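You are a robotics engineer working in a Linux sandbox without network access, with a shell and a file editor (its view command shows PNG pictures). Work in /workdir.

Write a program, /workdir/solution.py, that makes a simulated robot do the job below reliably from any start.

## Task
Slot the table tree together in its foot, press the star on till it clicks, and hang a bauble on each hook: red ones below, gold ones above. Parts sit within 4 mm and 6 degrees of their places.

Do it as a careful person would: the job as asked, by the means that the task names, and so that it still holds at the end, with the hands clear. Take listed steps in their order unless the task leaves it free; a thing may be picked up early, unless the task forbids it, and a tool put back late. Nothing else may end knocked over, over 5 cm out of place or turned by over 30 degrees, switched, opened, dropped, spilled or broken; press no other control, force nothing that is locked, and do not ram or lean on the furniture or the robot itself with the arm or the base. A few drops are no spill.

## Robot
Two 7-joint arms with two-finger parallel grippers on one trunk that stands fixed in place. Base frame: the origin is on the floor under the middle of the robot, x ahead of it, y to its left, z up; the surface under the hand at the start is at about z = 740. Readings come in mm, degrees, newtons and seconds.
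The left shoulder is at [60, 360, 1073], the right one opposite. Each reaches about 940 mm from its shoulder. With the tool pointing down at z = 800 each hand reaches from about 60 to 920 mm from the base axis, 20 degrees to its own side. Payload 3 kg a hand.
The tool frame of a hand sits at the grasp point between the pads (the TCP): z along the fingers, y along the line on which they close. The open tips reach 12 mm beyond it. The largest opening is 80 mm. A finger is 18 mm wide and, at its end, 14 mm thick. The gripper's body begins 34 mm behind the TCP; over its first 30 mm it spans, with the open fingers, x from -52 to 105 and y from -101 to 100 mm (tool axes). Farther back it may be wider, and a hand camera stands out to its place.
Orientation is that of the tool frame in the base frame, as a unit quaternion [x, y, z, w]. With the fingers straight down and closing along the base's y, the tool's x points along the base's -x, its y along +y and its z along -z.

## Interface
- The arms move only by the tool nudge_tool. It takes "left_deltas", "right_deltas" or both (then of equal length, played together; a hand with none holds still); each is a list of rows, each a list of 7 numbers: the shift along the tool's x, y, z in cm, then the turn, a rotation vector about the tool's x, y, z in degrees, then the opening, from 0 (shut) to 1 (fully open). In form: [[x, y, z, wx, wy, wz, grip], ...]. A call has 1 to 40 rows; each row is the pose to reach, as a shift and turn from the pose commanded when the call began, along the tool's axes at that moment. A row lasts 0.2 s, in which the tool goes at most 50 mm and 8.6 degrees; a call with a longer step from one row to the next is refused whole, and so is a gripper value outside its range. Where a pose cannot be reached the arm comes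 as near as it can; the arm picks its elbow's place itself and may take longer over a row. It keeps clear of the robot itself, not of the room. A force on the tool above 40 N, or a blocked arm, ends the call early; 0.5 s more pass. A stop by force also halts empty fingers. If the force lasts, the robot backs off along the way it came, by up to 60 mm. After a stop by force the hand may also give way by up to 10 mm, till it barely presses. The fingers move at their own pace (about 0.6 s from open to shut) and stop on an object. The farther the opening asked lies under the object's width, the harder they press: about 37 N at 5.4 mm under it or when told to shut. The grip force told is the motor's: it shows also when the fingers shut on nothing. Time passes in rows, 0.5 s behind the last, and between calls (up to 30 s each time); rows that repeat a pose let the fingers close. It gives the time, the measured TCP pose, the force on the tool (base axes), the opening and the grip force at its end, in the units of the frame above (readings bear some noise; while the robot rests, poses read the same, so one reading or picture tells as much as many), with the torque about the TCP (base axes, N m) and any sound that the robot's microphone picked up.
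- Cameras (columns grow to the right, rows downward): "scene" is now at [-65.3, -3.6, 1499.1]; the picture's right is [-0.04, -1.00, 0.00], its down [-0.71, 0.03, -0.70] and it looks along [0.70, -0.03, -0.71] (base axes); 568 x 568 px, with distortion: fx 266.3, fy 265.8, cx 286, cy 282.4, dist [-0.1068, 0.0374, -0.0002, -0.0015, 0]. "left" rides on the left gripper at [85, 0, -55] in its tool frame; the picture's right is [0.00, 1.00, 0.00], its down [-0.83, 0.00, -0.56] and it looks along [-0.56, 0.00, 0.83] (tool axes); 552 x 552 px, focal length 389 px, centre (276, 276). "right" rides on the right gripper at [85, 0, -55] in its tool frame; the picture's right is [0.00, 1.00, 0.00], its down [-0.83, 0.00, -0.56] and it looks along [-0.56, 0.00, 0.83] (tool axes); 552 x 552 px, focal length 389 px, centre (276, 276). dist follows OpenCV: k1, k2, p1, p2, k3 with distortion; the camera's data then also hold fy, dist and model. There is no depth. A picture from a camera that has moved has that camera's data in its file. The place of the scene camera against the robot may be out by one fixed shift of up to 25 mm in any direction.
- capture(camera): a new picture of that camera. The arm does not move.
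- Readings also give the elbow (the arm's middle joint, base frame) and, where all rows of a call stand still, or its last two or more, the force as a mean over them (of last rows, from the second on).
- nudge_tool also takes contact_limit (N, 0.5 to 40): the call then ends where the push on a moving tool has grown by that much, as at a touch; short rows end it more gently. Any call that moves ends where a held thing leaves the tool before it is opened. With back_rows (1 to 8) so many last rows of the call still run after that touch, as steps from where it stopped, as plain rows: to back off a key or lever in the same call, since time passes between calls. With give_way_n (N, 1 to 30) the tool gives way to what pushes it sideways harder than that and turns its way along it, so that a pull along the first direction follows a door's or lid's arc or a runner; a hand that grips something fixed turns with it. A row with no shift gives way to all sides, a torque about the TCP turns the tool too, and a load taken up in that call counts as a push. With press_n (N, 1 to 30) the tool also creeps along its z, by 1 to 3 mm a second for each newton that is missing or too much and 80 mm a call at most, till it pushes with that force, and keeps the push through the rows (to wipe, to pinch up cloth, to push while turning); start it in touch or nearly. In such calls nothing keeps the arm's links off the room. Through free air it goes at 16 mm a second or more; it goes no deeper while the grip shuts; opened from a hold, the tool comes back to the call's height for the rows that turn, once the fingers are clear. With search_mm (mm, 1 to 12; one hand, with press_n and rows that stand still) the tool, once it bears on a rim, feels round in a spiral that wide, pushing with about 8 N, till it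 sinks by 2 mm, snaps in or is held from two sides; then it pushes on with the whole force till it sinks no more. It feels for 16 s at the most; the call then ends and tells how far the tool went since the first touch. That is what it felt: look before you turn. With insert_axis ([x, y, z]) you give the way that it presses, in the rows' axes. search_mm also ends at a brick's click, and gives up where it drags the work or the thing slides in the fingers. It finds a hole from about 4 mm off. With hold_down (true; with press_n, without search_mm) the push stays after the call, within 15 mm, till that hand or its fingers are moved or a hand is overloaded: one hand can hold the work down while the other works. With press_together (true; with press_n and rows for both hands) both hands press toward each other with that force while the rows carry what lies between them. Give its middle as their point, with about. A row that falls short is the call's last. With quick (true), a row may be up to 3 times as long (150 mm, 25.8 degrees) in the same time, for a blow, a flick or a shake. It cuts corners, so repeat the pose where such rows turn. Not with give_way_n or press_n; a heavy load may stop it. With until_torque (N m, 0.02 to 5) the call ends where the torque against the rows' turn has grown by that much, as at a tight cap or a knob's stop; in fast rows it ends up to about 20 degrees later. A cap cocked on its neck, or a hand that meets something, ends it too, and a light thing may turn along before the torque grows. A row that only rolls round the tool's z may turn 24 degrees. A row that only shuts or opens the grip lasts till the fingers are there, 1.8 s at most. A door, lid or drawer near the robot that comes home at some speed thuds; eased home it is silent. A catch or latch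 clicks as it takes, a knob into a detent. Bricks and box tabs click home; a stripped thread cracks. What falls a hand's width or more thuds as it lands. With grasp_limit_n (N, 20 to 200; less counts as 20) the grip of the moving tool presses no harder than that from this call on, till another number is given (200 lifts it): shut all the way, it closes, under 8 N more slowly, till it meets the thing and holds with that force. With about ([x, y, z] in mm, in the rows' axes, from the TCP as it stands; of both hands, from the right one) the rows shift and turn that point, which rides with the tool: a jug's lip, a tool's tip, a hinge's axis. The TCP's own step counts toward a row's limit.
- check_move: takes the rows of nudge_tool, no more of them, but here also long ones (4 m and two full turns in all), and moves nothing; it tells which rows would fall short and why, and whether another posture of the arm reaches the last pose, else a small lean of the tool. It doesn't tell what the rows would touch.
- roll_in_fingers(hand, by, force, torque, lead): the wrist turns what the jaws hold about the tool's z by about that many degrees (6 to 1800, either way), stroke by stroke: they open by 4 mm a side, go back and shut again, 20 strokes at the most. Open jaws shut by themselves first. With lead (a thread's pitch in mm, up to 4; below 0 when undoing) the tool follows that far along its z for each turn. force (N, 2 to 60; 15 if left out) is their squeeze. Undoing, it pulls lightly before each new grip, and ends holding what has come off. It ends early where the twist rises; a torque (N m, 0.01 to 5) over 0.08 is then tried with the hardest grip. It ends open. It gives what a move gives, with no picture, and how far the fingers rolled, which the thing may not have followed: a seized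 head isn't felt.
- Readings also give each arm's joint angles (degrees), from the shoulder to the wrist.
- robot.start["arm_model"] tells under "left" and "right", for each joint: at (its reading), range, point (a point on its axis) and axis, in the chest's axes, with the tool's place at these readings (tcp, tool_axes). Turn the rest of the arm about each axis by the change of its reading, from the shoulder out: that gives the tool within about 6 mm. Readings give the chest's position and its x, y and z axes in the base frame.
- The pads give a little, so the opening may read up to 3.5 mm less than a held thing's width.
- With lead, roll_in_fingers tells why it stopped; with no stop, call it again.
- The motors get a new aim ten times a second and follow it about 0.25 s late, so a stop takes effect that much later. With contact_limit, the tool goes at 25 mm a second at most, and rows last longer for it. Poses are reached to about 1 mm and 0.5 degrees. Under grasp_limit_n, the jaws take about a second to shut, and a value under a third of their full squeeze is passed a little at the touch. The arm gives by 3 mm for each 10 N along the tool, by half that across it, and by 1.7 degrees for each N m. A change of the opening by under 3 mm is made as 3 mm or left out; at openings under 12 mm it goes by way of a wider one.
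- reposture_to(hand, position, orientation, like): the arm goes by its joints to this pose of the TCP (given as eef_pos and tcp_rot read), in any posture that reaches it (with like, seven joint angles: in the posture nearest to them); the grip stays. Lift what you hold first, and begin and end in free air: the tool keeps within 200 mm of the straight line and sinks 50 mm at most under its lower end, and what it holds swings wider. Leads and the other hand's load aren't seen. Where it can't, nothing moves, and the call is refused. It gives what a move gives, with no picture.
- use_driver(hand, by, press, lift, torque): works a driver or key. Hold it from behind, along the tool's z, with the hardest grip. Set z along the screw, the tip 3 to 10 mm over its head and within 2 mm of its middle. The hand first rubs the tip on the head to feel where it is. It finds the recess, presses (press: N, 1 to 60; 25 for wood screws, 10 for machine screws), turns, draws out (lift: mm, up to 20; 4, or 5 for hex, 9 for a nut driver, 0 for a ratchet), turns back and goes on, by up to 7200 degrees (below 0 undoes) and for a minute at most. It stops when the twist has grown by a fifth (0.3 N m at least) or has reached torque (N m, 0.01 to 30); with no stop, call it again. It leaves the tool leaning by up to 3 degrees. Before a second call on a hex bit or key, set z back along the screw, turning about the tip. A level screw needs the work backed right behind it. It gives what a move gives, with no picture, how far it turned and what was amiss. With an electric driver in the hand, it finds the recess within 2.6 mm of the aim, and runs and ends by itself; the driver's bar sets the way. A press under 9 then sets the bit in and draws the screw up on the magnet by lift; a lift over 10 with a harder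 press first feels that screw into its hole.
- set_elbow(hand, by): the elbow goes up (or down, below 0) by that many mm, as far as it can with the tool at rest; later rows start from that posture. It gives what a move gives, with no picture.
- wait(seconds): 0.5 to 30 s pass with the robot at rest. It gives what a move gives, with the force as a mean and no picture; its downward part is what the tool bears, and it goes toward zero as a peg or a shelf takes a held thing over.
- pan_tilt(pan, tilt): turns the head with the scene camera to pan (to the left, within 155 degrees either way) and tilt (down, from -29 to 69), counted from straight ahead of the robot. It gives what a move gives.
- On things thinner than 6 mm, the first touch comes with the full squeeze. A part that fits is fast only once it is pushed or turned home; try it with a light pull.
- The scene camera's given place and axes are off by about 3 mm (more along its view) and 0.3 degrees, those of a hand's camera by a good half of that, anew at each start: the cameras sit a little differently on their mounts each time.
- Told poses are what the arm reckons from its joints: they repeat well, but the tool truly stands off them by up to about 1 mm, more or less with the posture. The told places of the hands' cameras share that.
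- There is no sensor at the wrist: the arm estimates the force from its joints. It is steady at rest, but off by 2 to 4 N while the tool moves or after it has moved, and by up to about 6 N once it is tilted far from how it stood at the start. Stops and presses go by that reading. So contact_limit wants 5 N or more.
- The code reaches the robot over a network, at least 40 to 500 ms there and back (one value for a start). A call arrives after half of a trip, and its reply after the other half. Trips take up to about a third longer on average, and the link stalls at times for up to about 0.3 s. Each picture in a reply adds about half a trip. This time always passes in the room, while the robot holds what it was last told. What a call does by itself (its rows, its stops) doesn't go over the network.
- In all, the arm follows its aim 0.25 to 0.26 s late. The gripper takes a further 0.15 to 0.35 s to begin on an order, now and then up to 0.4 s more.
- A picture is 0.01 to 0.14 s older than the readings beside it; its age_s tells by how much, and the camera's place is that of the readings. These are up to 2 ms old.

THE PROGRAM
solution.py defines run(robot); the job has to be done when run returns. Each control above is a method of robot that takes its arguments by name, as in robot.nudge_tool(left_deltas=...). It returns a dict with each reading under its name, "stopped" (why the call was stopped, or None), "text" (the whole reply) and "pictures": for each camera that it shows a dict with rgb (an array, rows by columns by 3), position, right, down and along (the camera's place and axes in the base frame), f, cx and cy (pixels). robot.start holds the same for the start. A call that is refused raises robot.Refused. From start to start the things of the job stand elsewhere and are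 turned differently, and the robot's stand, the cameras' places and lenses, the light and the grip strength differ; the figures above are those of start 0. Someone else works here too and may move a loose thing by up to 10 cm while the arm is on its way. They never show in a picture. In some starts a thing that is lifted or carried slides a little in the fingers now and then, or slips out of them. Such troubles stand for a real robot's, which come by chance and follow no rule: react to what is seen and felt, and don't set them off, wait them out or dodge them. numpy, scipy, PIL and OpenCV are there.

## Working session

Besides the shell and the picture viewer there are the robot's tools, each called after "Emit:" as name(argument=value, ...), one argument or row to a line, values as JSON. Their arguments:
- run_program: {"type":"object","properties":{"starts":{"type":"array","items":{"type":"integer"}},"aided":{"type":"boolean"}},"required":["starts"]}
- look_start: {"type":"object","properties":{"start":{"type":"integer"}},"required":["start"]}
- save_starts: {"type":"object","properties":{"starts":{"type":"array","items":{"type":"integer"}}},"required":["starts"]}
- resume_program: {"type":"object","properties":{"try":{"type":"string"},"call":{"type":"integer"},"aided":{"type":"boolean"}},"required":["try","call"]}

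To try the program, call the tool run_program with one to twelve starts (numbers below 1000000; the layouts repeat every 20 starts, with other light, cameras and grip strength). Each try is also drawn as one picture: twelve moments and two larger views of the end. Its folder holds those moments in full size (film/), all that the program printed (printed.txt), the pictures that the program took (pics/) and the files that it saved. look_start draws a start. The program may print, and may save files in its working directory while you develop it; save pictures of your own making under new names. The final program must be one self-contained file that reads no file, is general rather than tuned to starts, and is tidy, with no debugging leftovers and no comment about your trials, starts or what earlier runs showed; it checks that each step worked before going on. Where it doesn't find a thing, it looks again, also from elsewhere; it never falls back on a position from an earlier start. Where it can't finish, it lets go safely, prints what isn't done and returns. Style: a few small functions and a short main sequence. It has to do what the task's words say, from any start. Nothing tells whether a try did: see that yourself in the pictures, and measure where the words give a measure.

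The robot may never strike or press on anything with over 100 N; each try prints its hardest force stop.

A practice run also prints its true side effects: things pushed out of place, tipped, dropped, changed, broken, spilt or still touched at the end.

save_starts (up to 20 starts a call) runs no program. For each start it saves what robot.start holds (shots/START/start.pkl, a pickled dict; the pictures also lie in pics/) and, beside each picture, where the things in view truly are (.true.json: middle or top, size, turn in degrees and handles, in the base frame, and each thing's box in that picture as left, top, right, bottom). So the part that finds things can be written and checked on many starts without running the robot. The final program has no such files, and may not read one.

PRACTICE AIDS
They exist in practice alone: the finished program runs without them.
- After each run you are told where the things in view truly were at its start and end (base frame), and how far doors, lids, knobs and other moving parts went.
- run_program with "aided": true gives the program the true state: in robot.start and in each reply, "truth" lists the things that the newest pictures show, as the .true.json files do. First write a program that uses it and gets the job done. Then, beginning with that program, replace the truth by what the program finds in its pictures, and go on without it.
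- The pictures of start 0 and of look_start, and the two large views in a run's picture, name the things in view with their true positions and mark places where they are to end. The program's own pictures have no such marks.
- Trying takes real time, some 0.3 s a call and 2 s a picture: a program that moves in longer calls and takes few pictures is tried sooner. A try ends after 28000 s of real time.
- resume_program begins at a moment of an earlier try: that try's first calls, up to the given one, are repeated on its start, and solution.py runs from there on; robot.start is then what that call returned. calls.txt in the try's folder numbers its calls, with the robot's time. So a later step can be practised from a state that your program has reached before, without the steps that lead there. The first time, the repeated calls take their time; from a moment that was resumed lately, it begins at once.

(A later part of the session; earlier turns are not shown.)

```bash
cd /workdir && ls && wc -l src/*.py dev/*.py && cat src/a_geometry.py src/b_vision.py
```

```text
build.py
dev
pics
runs
shots
solution.py
src
src_bak1
start0
tab.py
   226 src/a_geometry.py
   250 src/b_vision.py
   241 src/c_arm.py
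   149 src/d_find.py
    32 src/d_g_stand.py
   145 src/e_tree.py
    86 src/f_star.py
   161 src/g_baubles.py
    96 src/h_main.py
    28 dev/col.py
    38 dev/drops.py
     2 dev/ed.py
    32 dev/ex1.py
    32 dev/ex2.py
    36 dev/ex3.py
    24 dev/ex4.py
    27 dev/ex5.py
    51 dev/ex6.py
    17 dev/ex7.py
    33 dev/geo.py
    18 dev/lay.py
    59 dev/lib0.py
    69 dev/log.py
    28 dev/main.py
    12 dev/mont.py
     7 dev/off.py
    18 dev/t1.py
     8 dev/t2.py
    18 dev/t3.py
    10 dev/t4.py
     9 dev/t5.py
    14 dev/t6.py
    10 dev/t7.py
    11 dev/t8.py
    21 dev/v1.py
  2018 total
"""Slots the table tree together, presses its star on and hangs its six baubles.

Lengths are in mm and angles in degrees. A pose is a 4 x 4 matrix in the base frame.
"""
import itertools

import cv2
import numpy as np
from scipy.spatial.transform import Rotation

# ---------------------------------------------------------------- geometry

X, Y, Z = np.eye(3)
CORNERS = np.array(list(itertools.product((-1, 1), repeat=3)))


def unit(v):
    return v / np.linalg.norm(v, axis=-1, keepdims=True)


def heading(angle):
    return np.array([np.cos(np.radians(angle)), np.sin(np.radians(angle)), 0.0])


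def bearing(v):
    return np.degrees(np.arctan2(v[1], v[0]))


def wrap(angle, period=360):
    return (angle + period / 2) % period - period / 2


def pose(place=(0, 0, 0), turn=(0, 0, 0)):
    """The pose with this place and this rotation vector."""
    T = np.eye(4)
    T[:3, :3] = Rotation.from_rotvec(np.radians(turn)).as_matrix()
    T[:3, 3] = place
    return T


def upright(place, yaw):
    return pose(place, yaw * Z)


def place_of(T):
    return T[:3, 3]


def yaw_of(T):
    return bearing(T[:3, 0])


def turn_of(T):
    return np.degrees(Rotation.from_matrix(T[:3, :3]).as_rotvec())


def tilt_of(T):
    return np.degrees(np.arccos(np.clip(T[2, 2], -1, 1)))


def inverse(T):
    return np.linalg.inv(T)


def carry(T, points):
    return points @ T[:3, :3].T + T[:3, 3]


def shifted(T, by):
    return pose(by) @ T


def turned(T, angle, pivot):
    """This pose, turned about the upright through the pivot."""
    return upright(pivot, angle) @ shifted(T, -pivot)


def apart(A, B):
    """Distance and angle between two poses."""
    D = inverse(A) @ B
    return np.linalg.norm(place_of(D)), np.linalg.norm(turn_of(D))


def between(start, ways, step, turn):
    """Poses from start through ways, at most step mm and turn degrees apart."""
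    out = []
    for goal in ways:
        far, angle = apart(start, goal)
        D = inverse(start) @ goal
        n = int(max(1, np.ceil(far / step), np.ceil(angle / turn)))
        out += [start @ pose(place_of(D) * k / n, turn_of(D) * k / n) for k in range(1, n + 1)]
        start = goal
    return out


def tool(place, yaw, lean):
    """Tool pose that faces yaw with the camera behind, the fingers swung forward from straight down by lean."""
    return upright(place, yaw) @ pose(turn=(180 - lean) * Y)


# ---------------------------------------------------------------- the parts

class Sheet:
    """An outline in the x-z plane with a thickness along y, told from its surroundings by a colour."""

    def __init__(self, loops, thickness, colour, spacing, face_only=False):
        self.loops = [np.insert(np.array(loop, float), 1, 0, axis=1) for loop in loops]
        self.half, self.colour, self.face_only = thickness / 2, colour, face_only
        points, along = [], []
        for loop in self.loops:
            for a, b in zip(loop, np.roll(loop, -1, axis=0)):
                n = max(1, int(np.linalg.norm(b - a) / spacing))
                points += [a + (b - a) * (k + 0.5) / n for k in range(n)]
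                along += [unit(b - a)] * n
        self.points, self.along = np.array(points), np.array(along)
        self.outward = np.cross(Y, self.along)
        self.bulk = np.vstack([self.loops[0] + side * self.half * Y for side in (1, -1)])

    def edges(self, eye):
        """Points of the outline as seen from eye, with its direction and the way out of the colour."""
        side = np.full(len(self.points), np.sign(eye[1]))
        if not self.face_only:
            side[np.sum((eye - self.points) * self.outward, axis=1) > 0] *= -1
        points = self.points + np.outer(side * self.half, Y)
        facing = np.abs(unit(eye - points)[:, 1]) > (0.12 if self.face_only else 0)
        return points[facing], self.along[facing], self.outward[facing]


class Ball:
    def __init__(self, radius, colour):
        self.radius, self.colour = radius, colour
        self.bulk = radius * unit(np.array([way for way in itertools.product((-1, 0, 1), repeat=3) if any(way)]))

    def edges(self, eye):
        sight, sine = unit(eye), self.radius / np.linalg.norm(eye)
        a = unit(np.cross(sight, [0.31, 0.17, 0.93]))
        b = np.cross(sight, a)
        angles = np.linspace(0, 2 * np.pi, 48, endpoint=False)[:, None]
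        outward = a * np.cos(angles) + b * np.sin(angles)
        return self.radius * (sine * sight + np.sqrt(1 - sine ** 2) * outward), np.cross(sight, outward), outward


class Tube:
    """The lower end of an upright tube, seen from above or from the side."""

    def __init__(self, radius, height, colour):
        self.radius, self.height, self.colour = radius, height, colour
        self.bulk = CORNERS * (radius, radius, height) + height * Z

    def edges(self, eye):
        wide = np.degrees(np.arccos(self.radius / np.linalg.norm(eye[:2])))
        sides = [(heading(bearing(eye) + a), z) for a in (wide, -wide) for z in np.arange(1.5, self.height, 0.7)]
        rim = [heading(bearing(eye) + a) for a in range(-50, 51, 10)]
        edges = [(self.radius * out + z * Z, Z, out) for out, z in sides]
        edges += [(self.radius * out, np.cross(Z, out), -Z) for out in rim]
        return map(np.array, zip(*edges))


def mirrored(right, left):
    return right + [(-x, z) for x, z in reversed(left)]


def circle(radius, n):
    return [tuple(radius * heading(360 * k / n)[:2]) for k in range(n)]


def hook(tip, z):
    return [(tip, z), (tip, z + 7), (tip - 3, z + 7), (tip - 3, z + 4), (tip - 11, z + 4), (tip - 11, z + 7)]


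# A half's frame lies under the middle of its trunk, with x toward its hooks.
TRUNK, CROWN = [(20.5, 0), (22, 2), (22, 66)], [(18, 166), (34, 166), (7, 200)]
HOOKED = TRUNK + hook(83.5, 66) + [(57.8, 73), (26, 126)] + hook(69.5, 126) + [(42.75, 133)] + CROWN
PLAIN = TRUNK + [(62, 66), (26, 126), (48, 126)] + CROWN
TOP_SLOT, LOW_SLOT = [(4.8, 200), (2.8, 196), (2.8, 100)], [(2.8, 100), (2.8, 4), (4.8, 0)]
PEG = [(2.5, 200), (2.5, 211), (1.5, 212)]
FOUR = Sheet([mirrored(HOOKED + TOP_SLOT, HOOKED + TOP_SLOT)], 5, 'green', 3, True)
TWO = Sheet([mirrored(LOW_SLOT + HOOKED + PEG, LOW_SLOT + PLAIN + PEG)], 5, 'green', 3, True)
NOTCH = {'red': np.array([76.5, 0, 70]), 'gold': np.array([62.5, 0, 130])}
TREE_TOP, PEG_TOP = 200, 212

# The rack's frame lies under its middle, level with the floor of its slots.
RACK_BLOCK = CORNERS * (105, 85, 12)
IN_RACK = {FOUR: pose((16, 40, 0)), TWO: pose((-16, -40, 0))}
IN_FOOT = {FOUR: pose(), TWO: pose(turn=-90 * Z)}

# The foot's frame lies in the middle of its cross, level with the floor of its slots.
FOOT_HALF, FOOT_DEPTH = 50, 15
FOOT_BLOCK = CORNERS * (FOOT_HALF, FOOT_HALF, FOOT_DEPTH)
CROSS = [(2.75, -22.5), (2.75, -2.75), (22.5, -2.75), (22.5, 2.75), (2.75, 2.75), (2.75, 22.5)]
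FOOT_TOP = Sheet([mirrored([(50, -50), (50, 50)], [(50, -50), (50, 50)]), mirrored(CROSS, CROSS)[::-1]],
                 0, 'white', 2.5, True)

# The star's frame lies under its socket; a bauble's lies in its ball, with x along its ring's axis.
STAR_POINTS = [tuple((10.8 if k % 2 == 0 else 24) * heading(36 * k - 90)[:2] + (0, 34)) for k in range(10)]
STAR, SOCKET = Sheet([STAR_POINTS], 8, 'gold', 2), Tube(7, 11, 'gold')
STAR_SHADOW = Sheet([[(7, 0), (7, 18.9), *STAR_POINTS[1:], (-7, 18.9), (-7, 0)]], 8, 'gold', 3)
RING = Sheet([circle(10, 32), circle(7.5, 24)[::-1]], 3, 'gold', 3)
RING_HOLE, BALL_DROP, BALL_RADIUS = 7.5, 23.3, 12.8
BALLS = {colour: Ball(BALL_RADIUS, colour) for colour in NOTCH}

# The board's frame lies in the middle of its top.
BOARD_BLOCK, SEAT_HEIGHT = CORNERS * (95, 95, 8) - 8 * Z, 10
SEATS = {'red': np.array([(0, 0, 0), (60, -60, 0), (-60, -60, 0)]),
         'gold': np.array([(60, 0, 0), (-60, 0, 0), (0, -60, 0)])}

# A model is a list of shapes, each with its pose in the thing's frame.
FOOT_MODEL = [(FOOT_TOP, pose((0, 0, FOOT_DEPTH), 90 * X))]
TABLE_Z = 740
RACK_Z, FOOT_Z, BOARD_Z = TABLE_Z + 4, TABLE_Z + 6, TABLE_Z + 16
BALL_Z = BOARD_Z + SEAT_HEIGHT


def model(*shapes):
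    return [(shape, pose()) for shape in shapes]


def bulk_of(shapes, T):
    """Points round each shape of a thing at this pose."""
    return [carry(T @ local, shape.bulk) for shape, local in shapes]


def bauble_model(colour):
    return [(BALLS[colour], pose()), (RING, pose(BALL_DROP * Z, 90 * Z))]


# ---------------------------------------------------------------- vision

CONTRAST = {'green': 0.10, 'white': 0.10, 'gold': 0.08, 'red': 0.15}


class View:
    """A picture, its camera and a map for each colour of the parts."""

    def __init__(self, picture, mount=None):
        axes = Rotation.from_matrix(np.transpose([picture[k] for k in ('right', 'down', 'along')]))
        self.told = pose(picture['position'], np.degrees(axes.as_rotvec()))
        self.pose = self.told if mount is None else self.told @ mount
        self.focal = np.array([picture['f'], picture.get('fy', picture['f'])])
        self.centre = np.array([picture['cx'], picture['cy']]) - 0.5
        self.dist = np.array(picture.get('dist', np.zeros(5)), float)
        rgb = cv2.GaussianBlur(np.asarray(picture['rgb'], np.float32), (0, 0), 0.6)
        r, g, b = cv2.split(np.log(rgb + 8))
        self.maps = {'green': -rgb[..., 0] / 128, 'white': rgb[..., 2] / 128,
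                     'red': r - g, 'gold': g - b - 0.6 * (r - g)}
        self.masks = {'green': (r - g < -0.13) & (g - b > 0.13),
                      'white': (np.abs(r - b) < 0.3) & (rgb[..., 2] > 60),
                      'red': r - g > 0.62, 'gold': (self.maps['gold'] > 0.39) & (r - g > -0.05)}
        self.tinged = dict(self.masks, green=(r - g < 0.1) & (g - b > 0.1))
        self.blind = np.zeros(rgb.shape[:2], np.uint8)

    def project(self, points, camera=None):
        camera = self.pose if camera is None else camera
        p = (points - place_of(camera)) @ camera[:3, :3]
        x, y = np.moveaxis(p[..., :2] / np.maximum(p[..., 2:], 5), -1, 0)
        if self.dist.any():
            k1, k2, p1, p2, k3 = self.dist
            s = np.minimum(x * x + y * y, 3)
            g = 1 + s * (k1 + s * (k2 + s * k3))
            x, y = x * g + 2 * p1 * x * y + p2 * (s + 2 * x * x), y * g + p1 * (s + 2 * y * y) + 2 * p2 * x * y
        return np.stack([x, y], axis=-1) * self.focal + self.centre

    def at_height(self, pixel, z):
        """The point at height z that shows at this pixel."""
        xy = (np.array(pixel, float) - self.centre) / self.focal
        xy = cv2.undistortPoints(xy.reshape(1, 1, 2), np.eye(3), self.dist).ravel()
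        ray = self.pose[:3, :3] @ np.append(xy, 1)
        return place_of(self.pose) + ray * (z - self.pose[2, 3]) / min(ray[2], -1e-3)

    def scale(self, point):
        """Pixels per mm at this point."""
        return self.focal[0] / max((point - place_of(self.pose)) @ self.pose[:3, 2], 20)

    def silhouette(self, sheet, T):
        mask = np.zeros_like(self.blind)
        front, back = (self.project(carry(T, sheet.loops[0] + side * sheet.half * Y)) for side in (1, -1))
        for polygon in (front, back, (front + back) / 2):
            cv2.fillPoly(mask, [np.int32(polygon.round())], 1)
        return mask

    def hide(self, points):
        """Marks the convex hull of these points as covered."""
        cv2.fillPoly(self.blind, [cv2.convexHull(np.int32(self.project(points)))], 1)

    def hide_thing(self, shapes, T):
        for points in bulk_of(shapes, T):
            self.hide((points[:, None] + 2 * CORNERS).reshape(-1, 3))


def sample(image, pixels, border=0.0):
    pixels = np.float32(pixels)
    grid = pixels.reshape(len(pixels), -1, 2)
    values = cv2.remap(np.float32(image), grid[..., 0], grid[..., 1], cv2.INTER_LINEAR, borderValue=border)
    return values.reshape(pixels.shape[:-1])


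def in_sight(view, points, covers):
    """Which points lie in the picture, free of the fingers, of the table and of the covering sheets."""
    pixels = view.project(points)
    free = sample(view.blind, pixels, 1.0) == 0
    free &= np.all((pixels > 3) & (pixels < np.array(view.blind.shape[::-1]) - 4), axis=1)
    for sheet, T in covers:
        eye, y = carry(inverse(T), place_of(view.pose))[1], carry(inverse(T), points)[:, 1]
        behind = (y * eye < 0) | (np.abs(y) < 8) | (abs(eye) < 8)
        free &= ~(behind & (sample(cv2.dilate(view.silhouette(sheet, T), np.ones((7, 7))), pixels) > 0))
    return free


def trace(view, shapes, T, reach, covers, floor):
    """Looks for the model's edges within reach (mm) of where pose T puts them.

    Gives the model's points, the edge normals in the picture, and how far along these the edge lies (or NaN).
    """
    found = [(np.zeros((0, 3)), np.zeros((0, 2)), np.zeros(0))]
    for shape, local in shapes:
        S = T @ local
        points, along, outward = shape.edges(carry(inverse(S), place_of(view.pose)))
        if not len(points):
            continue
        keep = in_sight(view, carry(S, points), covers) & (carry(S, points)[:, 2] > floor)
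        if not keep.any():
            continue
        points, along, outward = points[keep], along[keep], outward[keep]
        pixels = view.project(carry(S, points))
        tangent = unit(view.project(carry(S, points + 0.1 * along)) - pixels + 1e-9)
        normal = tangent[:, ::-1] * (1, -1)
        normal *= np.sign(np.sum((view.project(carry(S, points + 0.1 * outward)) - pixels) * normal, 1))[:, None]
        span = np.ceil(max(reach * view.scale(place_of(S)), 2))
        steps = np.arange(-span - 2.5, span + 3, 0.5)
        line = pixels[:, None] + steps[:, None] * normal[:, None]
        values = sum(sample(view.maps[shape.colour], line + k * tangent[:, None], np.nan) for k in (-1, 0, 1)) / 3
        drop = np.nan_to_num(values[:, :-4] - values[:, 4:])
        inside = sum(sample(view.tinged[shape.colour], line[:, 3:-3] - k * normal[:, None]) for k in (1, 2, 3)) > 0.4
        steps, peak = steps[3:-3], drop[:, 1:-1]
        good = (peak >= drop[:, :-2]) & (peak > drop[:, 2:]) & (peak > CONTRAST[shape.colour]) & inside
        rows, best = np.arange(len(peak)), np.argmax(good * peak / (1 + (steps / span) ** 2), axis=1)
        a, b, c = (drop[rows, best + k] for k in range(3))
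        offset = steps[best] + 0.25 * (a - c) / np.minimum(a - 2 * b + c, -1e-9)
        found.append((carry(local, points), normal,
                      np.where(good[rows, best], np.sum(pixels * normal, axis=1) + offset, np.nan)))
    return [np.concatenate(column) for column in zip(*found)]


def fit(views, shapes, guess, spread, reach, covers=(), floor=TABLE_Z, mount_spread=(0,) * 6):
    """Refines a pose on the edges in the views. Spreads tell how far each of its six parts may be off.

    Gives the pose, the share of the edges in sight that agree with it, and the mount of the views' camera.
    Blur moves all edges in or out alike, which the last of the unknowns takes up.
    """
    spread, x = np.array([*spread, *mount_spread, 0.5], float), np.zeros(13)
    free = np.flatnonzero(spread)
    cameras = [view.pose for view in views]

    def poses(x):
        v = x * spread
        return guess @ pose(v[:3], v[3:6]), pose(v[6:9], v[9:12])

    def misses(x):
        T, mount = poses(x)
        return np.concatenate([np.sum(view.project(carry(T, points), camera @ mount) * normal, axis=1) - edge
                               for view, camera, (points, normal, edge) in zip(views, cameras, traces)]) + x[12] * spread[12]

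    for share in (1, 0.7, 0.4, 0.2, 0.1):
        traces = [trace(view, shapes, poses(x)[0], reach * share, covers, floor) for view in views]
        softness = max(0.5, 0.3 * reach * share * views[0].scale(place_of(guess)))
        for _ in range(4):
            miss = misses(x)
            seen = np.isfinite(miss)
            slope = np.array([(misses(x + 1e-3 * np.eye(13)[k]) - miss)[seen] * 1e3 for k in free])
            weighted = slope / (1 + (miss[seen] / softness) ** 2) ** 2
            x[free] -= np.linalg.solve(weighted @ slope.T + np.eye(len(free)), weighted @ miss[seen] + x[free])
        for view, camera in zip(views, cameras):
            view.pose = camera @ poses(x)[1]
    agree = np.abs(misses(x)) < max(1.2, 0.7 * views[-1].scale(place_of(guess)))
    return poses(x)[0], agree.sum() / max(len(agree), 25), inverse(views[0].told) @ views[0].pose


def blobs(view, colour, z):
    """Patches of a colour near the robot: their place if they lie at height z, and their area in square mm."""
    _, _, stats, centres = cv2.connectedComponentsWithStats(np.uint8(view.masks[colour]) & (1 - view.blind))
    found = [(view.at_height(centre, z), area) for centre, area in zip(centres[1:], stats[1:, 4]) if area >= 5]
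    return [(p, area / view.scale(p) ** 2) for p, area in found if 200 < p[0] and np.hypot(*p[:2]) < 1150]


def level_grid(z, cell):
    return np.stack(np.meshgrid(np.arange(250, 1100, cell), np.arange(-550, 550, cell), z), axis=-1)[:, :, 0]


def spot_balls(view, colour):
    """Rough centres of the balls of this colour that lie about on the table."""
    grid = level_grid(BALL_Z, 2)
    disc = cv2.getStructuringElement(cv2.MORPH_ELLIPSE, (15, 15))
    filled = cv2.filter2D(sample(view.masks[colour] > view.blind, view.project(grid)), -1, disc / disc.sum())
    filled = cv2.GaussianBlur(filled, (0, 0), 1.5)
    return list(grid[(filled > 0.53) & (filled == cv2.dilate(filled, disc))])


def spot_foot(view):
    """Rough pose of the foot, a white square with a dark cross, and how well it matches."""
    cell = 2.5
    grid = level_grid(FOOT_Z + FOOT_DEPTH, cell)
    pixels = view.project(grid)
    seen = sample(1 - view.blind, pixels) > 0.99
    light = sample(view.maps['white'], pixels) * seen
    white = sample(view.masks['white'], pixels) * seen
    plan = np.stack(np.meshgrid(*[np.arange(-32, 33) * cell] * 2, 0), axis=-1)[:, :, 0]
    best = (0, None)
    for yaw in range(0, 90, 5):
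        far, near = (f(np.abs(carry(upright((0, 0, 0), -yaw), plan)[..., :2]), axis=-1) for f in (np.max, np.min))
        square = cv2.GaussianBlur(np.float32(far < FOOT_HALF), (0, 0), 1)
        cross = cv2.GaussianBlur(np.float32((far < 22.5) & (near < 2.75)), (0, 0), 1)[20:-20, 20:-20]
        score = cv2.matchTemplate(light, -cross, cv2.TM_CCOEFF_NORMED)[20:-20, 20:-20].clip(0)
        score *= cv2.matchTemplate(light + 0.5 * white, square, cv2.TM_CCOEFF_NORMED).clip(0)
        row, column = np.unravel_index(np.argmax(score), score.shape)
        if score[row, column] > best[0]:
            best = (score[row, column], upright(grid[row + 32, column + 32] - FOOT_DEPTH * Z, yaw))
    return best[1], best[0]


def spot_sheets(view, seats, z, middle):
    """Rough poses of upright sheets that stand in these seats at height z, from their colour: the likeliest first."""
    colour = next(iter(seats)).colour
    mask = np.uint8(view.masks[colour]) & (1 - view.blind)

    def overlap(x, y, yaw):
        drawn = sum(view.silhouette(sheet, upright((x, y, z), yaw) @ seat) for sheet, seat in seats.items()) > 0
        left, top, width, height = cv2.boundingRect(np.uint8(drawn))
        rim = max(width, height) // 8
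        box = np.s_[max(top - rim, 0):top + height + rim, max(left - rim, 0):left + width + rim]
        return np.count_nonzero(drawn[box] & mask[box]) / (np.count_nonzero((drawn[box] | mask[box]) > view.blind[box]) + 50)

    def climb(at):
        score, at = overlap(*at), np.array(at)
        for step in (1, 0.5, 0.25, 0.1):
            moves = step * np.vstack([np.eye(3), -np.eye(3)]) * (middle / 6, middle / 6, 16)
            while (best := max((overlap(*(at + move)), tuple(at + move)) for move in moves))[0] > score:
                score, at = best[0], np.array(best[1])
        return score, tuple(at)

    patches = sorted(blobs(view, colour, z + middle), key=lambda blob: -blob[1])[:4]
    seeds = [(*(p + middle / 3 * move)[:2], yaw) for p, _ in patches for yaw in range(0, 360, 20)
             for move in (0 * X, X, -X, Y, -Y)]
    found = sorted(map(climb, sorted(seeds, key=lambda seed: -overlap(*seed))[:8]), reverse=True)
    return [upright((x, y, z), yaw) for score, (x, y, yaw) in found if score > 0.45]


def guess_poses(views, sheet, local, places, wander):
    """Poses of a thing that lies anyhow at one of these places, from the colour of its sheet: the likeliest first.

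    The sheet has the pose local in the thing's frame. Random poses climb to where its outline parts the colours best.
    """
    random, every = np.random.default_rng(0), len(sheet.points) // 60 + 1
    probes = np.array([carry(local, (sheet.points + out * sheet.outward)[::every]) for out in (-1.2, 2)])
    size = np.linalg.norm(probes, axis=-1).max()

    def contrast(turns, places, blur):
        points = np.einsum('nij,kpj->nkpi', turns.as_matrix(), probes) + places[:, None, None]
        total = 0.1 * np.minimum(points[:, 0, :, 2].min(axis=1) - TABLE_Z + 2, 0) / blur
        for view in views:
            pixels = view.project(points)
            soft = sample(cv2.GaussianBlur(np.float32(view.masks[sheet.colour]), (0, 0),
                                           blur * view.scale(places[0])), pixels)
            total += np.mean((soft[:, 0] - soft[:, 1] / 2) * (sample(view.blind, pixels[:, 0], 1.0) == 0), axis=1)
        return total

    turns = Rotation.from_quat(random.normal(size=(3000, 4)))
    places = random.choice(places, 3000) + wander * random.normal(size=(3000, 3))
    for share, kept in zip(np.geomspace(1, 0.15, 12), np.geomspace(120, 8, 12).astype(int)):
        parents = np.argsort(-contrast(turns, places, share * size / 12))[:kept].repeat(16)
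        stir = share * random.normal(size=(2, len(parents), 3)) * (np.arange(len(parents)) % 16 > 0)[:, None]
        turns, places = Rotation.from_rotvec(0.15 * stir[0]) * turns[parents], places[parents] + wander * stir[1]
        best = contrast(turns, places, share * size / 12).reshape(kept, 16).argmax(axis=1) + 16 * np.arange(kept)
        turns, places = turns[best], places[best]
    return [pose(place, np.degrees(turn)) for place, turn in zip(places, turns.as_rotvec())]
```

```bash
cd /workdir && cat src/c_arm.py src/d_find.py src/d_g_stand.py
```

```text
# ---------------------------------------------------------------- the arms

CLEAR_Z, LOW_Z = TABLE_Z + 290, TABLE_Z + 130
PLAIN_POSTURE = [0, 0, 0, 115, 0, 65, 10]
CAMERA_TILT = 34.3
CAMERA = pose((85, 0, -55), -CAMERA_TILT * Y) @ pose(turn=90 * Z)

# The way to the wall behind the table, and how far the hand may go that way at each height: reels and a shelf stand out.
WALL, WALL_LIMIT = heading(-44), ((1055, 1095, 1320, 1390), (750, 645, 645, 500))


def filled(*boxes):
    """Points all through these boxes, each given by opposite corners."""
    return np.array([point for low, high in boxes for point in itertools.product(
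        *(np.linspace(a, b, 2 + (b - a) // 12) for a, b in zip(low, high)))])


# The gripper's body, its camera, the box across from that, and the wrist; then a finger of the shut hand.
HAND = filled(((-21, -102, -100), (21, 102, -34)), ((21, -15, -85), (105, 15, -48)),
              ((-52, -12, -80), (-21, 12, -46)), ((-42, -42, -272), (42, 42, -100)))
FINGER = filled(((-9, 0, -15), (9, 14, 12)), ((-9, 0, -34), (9, 30, -15)))


def fingers(T, opening):
    return [carry(T, (FINGER + opening / 2 * Y) * (1, side, 1)) for side in (1, -1)]


def wall_gap(T):
    points = carry(T, HAND)
    return np.min(np.interp(points[:, 2], *WALL_LIMIT) - points @ WALL)


def off_wall(T):
    return shifted(T, min(wall_gap(T), 0) * WALL)


class Relief:
    """A map of heights over the table, made of the hulls of these sets of points."""

    def __init__(self, things):
        heights = np.full((700, 700), TABLE_Z, np.float32)
        for points in sorted(things, key=lambda points: points[:, 2].max()):
            cv2.fillConvexPoly(heights, cv2.convexHull(self.cells(points)), points[:, 2].max())
        self.heights = cv2.dilate(heights, np.ones((3, 3)))

    @staticmethod
    def cells(points):
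        return np.int32(points[:, :2] / 2 + (0.5, 350.5)).clip(0, 699)

    def below(self, points):
        """By how much the map lies below all these points."""
        columns, rows = self.cells(points).T
        return np.min(points[:, 2] - self.heights[rows, columns])

    def room(self, T, opening):
        """The room under the hand at this pose, less 3 mm for all but the fingers."""
        return min(self.below(carry(T, HAND)) - 3, *map(self.below, fingers(T, opening)))


class Trouble(Exception):
    """A step did not work."""


def require(condition, message):
    if not condition:
        raise Trouble(message)


class Arm:
    """One arm with its hand camera. While it carries a thing, held is that thing's pose in the tool's frame."""

    def __init__(self, robot, side, relief):
        self.robot, self.side, self.relief = robot, side, relief
        sign = 1 if side == 'left' else -1
        self.shoulder, self.middle_yaw = np.array([60, 360 * sign, 1073]), -75 * sign
        self.rest, self.unbent = tool((370, 310 * sign, 1050), 0, 10), tool((490, 20 * sign, 1080), -20 * sign, 0)
        self.mount, self.opening, self.heard = pose(), 80, ''
        self.held = self.load = self.source = None
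        self.read(robot.start)

    def read(self, reply):
        turn = Rotation.from_quat(reply[self.side + '_tcp_rot']).as_rotvec()
        self.pose = pose(reply[self.side + '_eef_pos'], np.degrees(turn))
        self.width, self.joints = reply[self.side + '_gripper_width'], reply[self.side + '_joint angles']
        self.heard += ''.join(line for line in reply['text'].splitlines() if line.startswith('heard'))
        if self.width < 1.5:
            self.held = None
        return reply.get('stopped')

    def rows(self, poses):
        steps = [inverse(self.pose) @ T for T in poses]
        return {self.side + '_deltas': [[*(place_of(D) / 10).tolist(), *turn_of(D).tolist(), self.opening / 80]
                                        for D in steps]}

    def push(self, *ways, step=40, turn=8, stay=0, **options):
        """Goes through these poses, or as far as it gets. Tells why it was stopped, if it was."""
        poses = between(self.pose, ways, step, turn) + [ways[-1]] * stay
        for first in range(0, len(poses), 40):
            if stopped := self.read(self.robot.nudge_tool(**self.rows(poses[first:first + 40]), **options)):
                return stopped

    def move(self, *ways, leeway=4, **options):
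        """Goes through these poses in free air, to within leeway mm of the last and half as many degrees."""
        stopped = self.push(*ways, **options)
        if not stopped and apart(self.pose, ways[-1])[0] > 0.75 * leeway:
            stopped = self.push(ways[-1], stay=1)
        far, angle = apart(self.pose, ways[-1])
        require(not stopped, stopped)
        require(max(far, 2 * angle) < leeway, f'the {self.side} hand fell short by {far:.0f} mm, {angle:.0f} degrees')

    def jaws(self, opening):
        self.opening = opening
        self.push(self.pose, stay=3)

    def slack(self, T):
        """By how many mm this tool pose lies within the arm's stretch."""
        x, y, z = carry(inverse(T), self.shoulder) + 207 * Z
        return 719 - np.hypot(z, np.hypot(x, y) - 88)

    def roll(self, T):
        """How far this tool pose is turned from the middle of the wrist's range."""
        return wrap(bearing(T[:3, 1]) - 90 - self.middle_yaw)

    def facing(self, T):
        return bearing(place_of(T) - self.shoulder)

    def within_reach(self, T):
        """This pose, shifted till the arm is neither stretched nor folded right up, and off the wall."""
        while self.slack(T) < 15:
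            T = shifted(T, 5 * unit(self.shoulder - place_of(T)))
        while self.slack(T) > 485:
            T = shifted(T, 5 * heading(self.facing(T)))
        return off_wall(T)

    def route(self, goal, height=None):
        """Poses that lead to the goal clear of the wall, by way of this height or of one that clears the tree."""
        hanging = 0 if self.held is None else np.linalg.norm(place_of(self.held))
        height = height or max(CLEAR_Z, FOOT_Z + PEG_TOP + 12 + hanging)
        a, b = (self.within_reach(shifted(T, (height - T[2, 3]) * Z)) if T[2, 3] < height else T
                for T in (self.pose, goal))
        middle = tool((place_of(a) + place_of(b)) / 2, self.middle_yaw + (self.roll(a) + self.roll(b)) / 2, 0)
        level = between(a, [middle, b] if abs(self.roll(a) - self.roll(b)) > 140 else [b], 38, 7.5)
        return [off_wall(T) for T in between(self.pose, [a, *map(self.within_reach, level[:-1]), b, goal], 44, 8)]

    def can_follow(self, poses):
        poses = poses[::-1][::len(poses) // 40 + 1][::-1]
        return 'every row is in reach' in self.robot.check_move(**self.rows(poses))['text']

    def can_reach(self, *ways):
        return (min(min(self.slack(T) - 8, wall_gap(T)) for T in ways) > 0
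                and self.can_follow(self.route(ways[0]) + list(ways[1:])))

    def go_toward(self, goal):
        """Goes to this pose, or at least to its place."""
        path = self.route(goal)
        if not self.can_follow(path):
            path = self.route(shifted(self.pose, place_of(goal) - place_of(self.pose)))
        stopped = self.push(*path)
        require(not stopped, stopped)

    def parked(self):
        return apart(self.pose, self.rest)[0] < 10

    def park(self):
        if not self.parked():
            self.go_toward(self.rest)

    def untwist(self):
        """Regains the plain posture far from the wall, with the elbow over the shoulder, where that takes no swing."""
        self.go_toward(self.unbent)
        for _ in range(2):
            self.read(self.robot.set_elbow(hand=self.side, by=400))
        stopped = self.read(self.robot.reposture_to(
            hand=self.side, position=place_of(self.unbent).tolist(), like=PLAIN_POSTURE,
            orientation=Rotation.from_matrix(self.unbent[:3, :3]).as_quat().tolist()))
        require(not stopped, stopped)

    def travel(self, goal, height=None, then=(), **options):
        """Goes to a pose by way of this height, in a posture from which it can go on through further poses."""
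        if not self.can_follow([*self.route(goal, height), *then]):
            self.untwist()
        self.move(*self.route(goal, height), stay=1, **options)

    def look(self, at_load=False):
        """A view of the hand camera with the fingers hidden, and the held thing too unless that is looked at."""
        view = View(self.robot.capture(camera=self.side)['pictures'][self.side], self.mount)
        for points in fingers(self.pose, self.width):
            view.hide((points[:, None] + 2 * CORNERS).reshape(-1, 3))
        if self.held is not None and not at_load:
            view.hide_thing(self.load, self.pose @ self.held)
        return view

    def look_at(self, target, distance, yaw, dip, height=None):
        """A view of the target from this distance or more, facing yaw and looking down by dip, past the load."""
        T, relief = tool((0, 0, 0), yaw, 90 - CAMERA_TILT - dip), self.relief()
        self.opening, sight = (80, Z) if self.held is None else (0, unit(Z + 0.3 * X))
        goals = [self.within_reach(shifted(T, target - carry(T @ CAMERA, (distance + more) * sight)))
                 for more in range(0, 241, 20)]
        self.travel(next((T for T in goals if relief.room(T, 80) > 15), goals[-1]), height, leeway=40)
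        return self.look()

    def peek(self, T):
        """A pose short of this tool pose, from which the camera sees past the fingers."""
        aside = 20 * np.sign(wrap(self.facing(T) - self.middle_yaw) - self.roll(T))
        return self.within_reach(turned(T @ pose(-60 * Z), aside, place_of(T)))

    def fits(self, relief, T, opening):
        """Whether the hand gets at this pose from above, clear of the wall and of the things in the relief."""
        return (relief.room(T, opening) > 0 and wall_gap(T) > 0 and 8 < self.slack(T) < 490
                and relief.room(self.peek(T), opening) > 5)

    def take(self, thing, shapes, grasp, opening, width, height=None, then=(), entry=35 * Z):
        """Makes sure from close by that a thing is at this pose, comes in from the entry and shuts the fingers."""
        goal, self.opening = thing @ grasp, opening
        self.travel(self.peek(goal), height, [shifted(goal, entry), goal, *then], leeway=20)
        seen, share, _ = fit([self.look()], shapes, thing, (0.3, 0.3, 0.3, 0, 0, 0), 4)
        require(share > 0.15 and apart(seen, thing)[0] < 4, 'it is no longer where it was seen')
        self.move(shifted(goal, entry), step=12)
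        self.push(goal, step=5, stay=1, contact_limit=10)
        require(apart(self.pose, goal)[0] < 4, 'something is in the way of the hand')
        self.jaws(0)
        if not width - 3.5 < self.width < width + 1.5:
            self.let_go(opening)
            raise Trouble('the grasp missed')
        self.held, self.load, self.source = inverse(self.pose) @ thing, shapes, self.pose

    def lift(self):
        self.move(shifted(self.pose, 20 * Z), self.within_reach(shifted(self.pose, 60 * Z)), step=15, leeway=20)

    def let_go(self, opening, away=None):
        self.jaws(opening)
        self.held = None
        self.move(self.pose @ pose(-45 * Z) if away is None else shifted(self.pose, away), step=15)

    def set_down(self, T):
        """Lowers the held thing till the tool is at this pose or it touches, and lets it go."""
        self.travel(shifted(T, 30 * Z), then=[T])
        self.push(shifted(T, -1.5 * Z), step=2, contact_limit=6)
        self.let_go(min(self.width + 16, 80))


# ---------------------------------------------------------------- finding things

SWEEP = [np.array([x, y, TABLE_Z]) for x, y in ((720, 30), (820, 230), (520, -160), (600, 200), (660, -220))]


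def seek(arm, spot, near, name, height=None):
    """Looks for a thing where it is expected, then all over the table. Gives what was spotted and the view."""
    for target, distance, by in [(p, 350, height) for p in near] + [(p, 480, None) for p in SWEEP]:
        view = arm.look_at(target, distance, arm.facing(pose(target)), 55, by)
        found = spot(view)
        if found is not None:
            return found, view
    raise Trouble(f'the {name} is nowhere to be seen')


def sharpen_foot(view):
    foot, score = spot_foot(view)
    if score > 0.2:
        foot, share, _ = fit([view], FOOT_MODEL, foot, (8, 8, 0, 0, 0, 5), 8)
        if share > 0.6:
            return foot


def find_foot(arm, near):
    """The foot's pose from views all round it, which also tell how the hand camera sits on its mount."""
    foot, view = seek(arm, sharpen_foot, near, 'foot')
    views = [view] + [arm.look_at(place_of(foot), distance, arm.facing(foot) + turn, dip)
                      for distance, turn, dip in ((320, -40, 60), (380, 0, 38), (320, 40, 60))]
    foot, share, mount = fit(views, FOOT_MODEL, foot, (5, 5, 1, 0, 0, 3), 8, mount_spread=(2, 2, 2, 0.3, 0.3, 0.3))
    require(share > 0.8, 'the views of the foot do not agree')
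    arm.mount = mount
    return foot


def fit_halves(views, poses):
    """Refines the poses of halves that may cover each other. Gives them with the share of their edges found."""
    poses, shares = dict(poses), {}
    for half in list(poses) * len(poses):
        covers = [(other, T) for other, T in poses.items() if other is not half]
        poses[half], shares[half], _ = fit(views, model(half), poses[half], (5, 5, 3, 3, 1, 3), 8, covers, FOOT_Z + 18)
    return poses, min(shares.values())


def side_views(arm, base):
    return [arm.look_at(carry(base, 100 * Z), 340, arm.facing(base) + aside, 35) for aside in (30, -30)]


def find_in_rack(arm, seats, near, foot):
    """Poses of halves that stand together in these seats, away from the foot."""
    def spot(view):
        return next((T for T in spot_sheets(view, seats, RACK_Z, 105) if apart(T, foot)[0] > 70), None)

    holder, view = seek(arm, spot, [p + 60 * Z for p in near], 'tree half')
    views = [view] + side_views(arm, holder)
    guesses = [T for T in map(spot, views) if T is not None and apart(T, holder)[0] < 60]
    tried = [fit_halves(views, {half: T @ pose(turn=turn * Z) @ seat for half, seat in seats.items()})
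             for T in guesses for turn in (0, 180)]
    poses, share = max(tried, key=lambda fitted: fitted[1])
    require(share > 0.45, 'the tree halves do not show clearly')
    return poses


def spot_tree(view, tree):
    """Rough poses of the halves in the foot, after a move from these poses."""
    base = tree[FOUR]
    seats = {half: inverse(base) @ T for half, T in tree.items()}
    for T in spot_sheets(view, seats, FOOT_Z, 105):
        if apart(T, base)[0] < 130:
            moved = upright(place_of(T), yaw_of(base) + wrap(yaw_of(T) - yaw_of(base), 180 / len(tree)))
            return {half: moved @ seat for half, seat in seats.items()}


def find_tree(arm, tree):
    """Poses of the halves that stand in the foot, given their last known ones."""
    def home(poses):
        return all(abs(T[2, 3] - FOOT_Z) < 3.5 and tilt_of(T) < 4 for T in poses.values())

    poses, share = fit_halves(side_views(arm, tree[FOUR]), tree)
    if share < 0.55 or not home(poses):
        tree, view = seek(arm, lambda view: spot_tree(view, tree), [carry(tree[FOUR], 60 * Z)], 'tree')
        poses, share = fit_halves([view] + side_views(arm, tree[FOUR]), tree)
    require(share > 0.4, 'the tree does not show clearly')
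    require(home(poses), 'a half is not home')
    return poses


def two_views(arm, target, distance, height=None):
    return [arm.look_at(target, distance, arm.facing(pose(target)) + aside, 52, height) for aside in (-28, 28)]


def spot_anyhow(views, shapes, sheet, middle, places):
    """The best pose of a thing whose middle is near one of these places, and the share of its edges found."""
    guesses = guess_poses(views, sheet, pose(-middle * Z), places, middle / 6)
    tried = [fit(views, shapes, T @ pose(-middle * Z), (3, 3, 3, 4, 4, 4), 2 + middle / 20)[:2] for T in guesses]
    return max(tried, key=lambda fitted: fitted[1])


def find_star(arm, near):
    def spot(view):
        places = [p for z in (TABLE_Z + 5, BOARD_Z + 30) for p, area in blobs(view, 'gold', z) if 300 < area < 3000]
        tried = [spot_anyhow([view], model(STAR, SOCKET), STAR_SHADOW, 30, [p]) for p in places]
        star, share = max(tried, key=lambda fitted: fitted[1], default=(None, 0))
        return carry(star, 30 * Z) if share > 0.55 else None

    middle, view = seek(arm, spot, near, 'star')
    star, share = spot_anyhow([view] + two_views(arm, middle, 200), model(STAR, SOCKET), STAR_SHADOW, 30, [middle])
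    require(share > 0.5, 'the star does not show clearly')
    return star


def spot_baubles(views, hanging):
    """The baubles that lie about in these views, each as its colour and its pose, apart from the hanging ones."""
    for view, (colour, T) in itertools.product(views, hanging):
        view.hide_thing(bauble_model(colour), T)
    balls = []
    for colour in NOTCH:
        tried = [fit(views, model(BALLS[colour]), pose(centre), (4, 4, 8, 0, 0, 0), 8)
                 for view in views for centre in spot_balls(view, colour)]
        for ball, share, _ in sorted(tried, key=lambda fitted: -fitted[1]):
            if share > 0.45 and abs(ball[2, 3] - BALL_Z) < 20 and all(apart(ball, T)[0] > 15 for _, T in balls):
                balls.append((colour, ball))
    for view, (colour, ball) in itertools.product(views, balls):
        if colour == 'gold':
            view.hide(carry(ball, 1.1 * BALLS[colour].edges(place_of(view.pose) - place_of(ball))[0]))
    rings = [(colour, guess_poses(views, *bauble_model(colour)[1], [place_of(ball)], 0)[0]) for colour, ball in balls]
    return [(colour, fit(views, bauble_model(colour)[1:], T, (0.3, 0.3, 0.3, 4, 4, 6), 2.5)[0]) for colour, T in rings]


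def place_board(baubles):
    """The pose of the board that has the most of these baubles in its seats."""
    def misfit(T):
        return sum(np.linalg.norm(carry(T, SEATS[colour] + SEAT_HEIGHT * Z) - place_of(ball), axis=1).min().clip(0, 20)
                   for colour, ball in baubles)

    return min((upright((*ball[:2, 3], BOARD_Z), yaw) for _, ball in baubles for yaw in range(360)), key=misfit)


def find_board(arm, near):
    """The board's pose and the baubles on it."""
    def spot(view):
        centres = spot_balls(view, 'red') + spot_balls(view, 'gold')
        return np.median(centres, axis=0) if len(centres) > 3 else None

    middle, _ = seek(arm, spot, near, 'bauble board')
    baubles = spot_baubles(two_views(arm, middle, 320), [])
    require(len(baubles) > 3, 'the baubles do not show clearly')
    return place_board(baubles), baubles


# ---------------------------------------------------------------- standing up what has fallen

def edge_grasps(relief, thing, height, width):
    """Grasps across a lying sheet, on its edges at this height, with the fingertips just clear of what it lies on."""
    grasps = []
    for side, lean in itertools.product((90, -90), range(-75, 76, 5)):
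        T = thing @ tool(height * Z, side, lean) @ pose(-10 * Z)
        low = min(map(relief.below, fingers(T, width + 16)))
        if low > -4:
            grasps.append(inverse(thing) @ shifted(T, max(0.5 - low, 0) * Z))
    return sorted(grasps, key=lambda grasp: (thing @ grasp)[2, 2])


def plan_stand(arm, relief, thing, opening, plans):
    """The first of these grasps that the hand has room for, with those of its goals that it has room at."""
    for grasp, goals in plans:
        if arm.fits(relief, thing @ grasp, opening):
            goals = [T for T in goals if relief.room(T @ grasp, opening) > 0 and arm.fits(relief, T @ grasp, opening)]
            if goals and arm.can_reach(thing @ grasp):
                return grasp, sorted(goals, key=lambda T: abs(arm.roll(T @ grasp)) - arm.slack(T @ grasp) / 10)
    raise Trouble('the hand has no room to pick it up')


def stand_up(arm, relief, thing, shapes, width, plans):
    """Takes a thing that has fallen and sets it down anew. A plan is a grasp with the poses that it may go to."""
    grasp, goals = plan_stand(arm, relief, thing, width + 16, plans)
    arm.take(thing, shapes, grasp, width + 16, width)
    arm.lift()
    goal = next((T for T in goals[:40] if arm.can_reach(T @ inverse(arm.held))), goals[0])
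    arm.set_down(goal @ inverse(arm.held))
```

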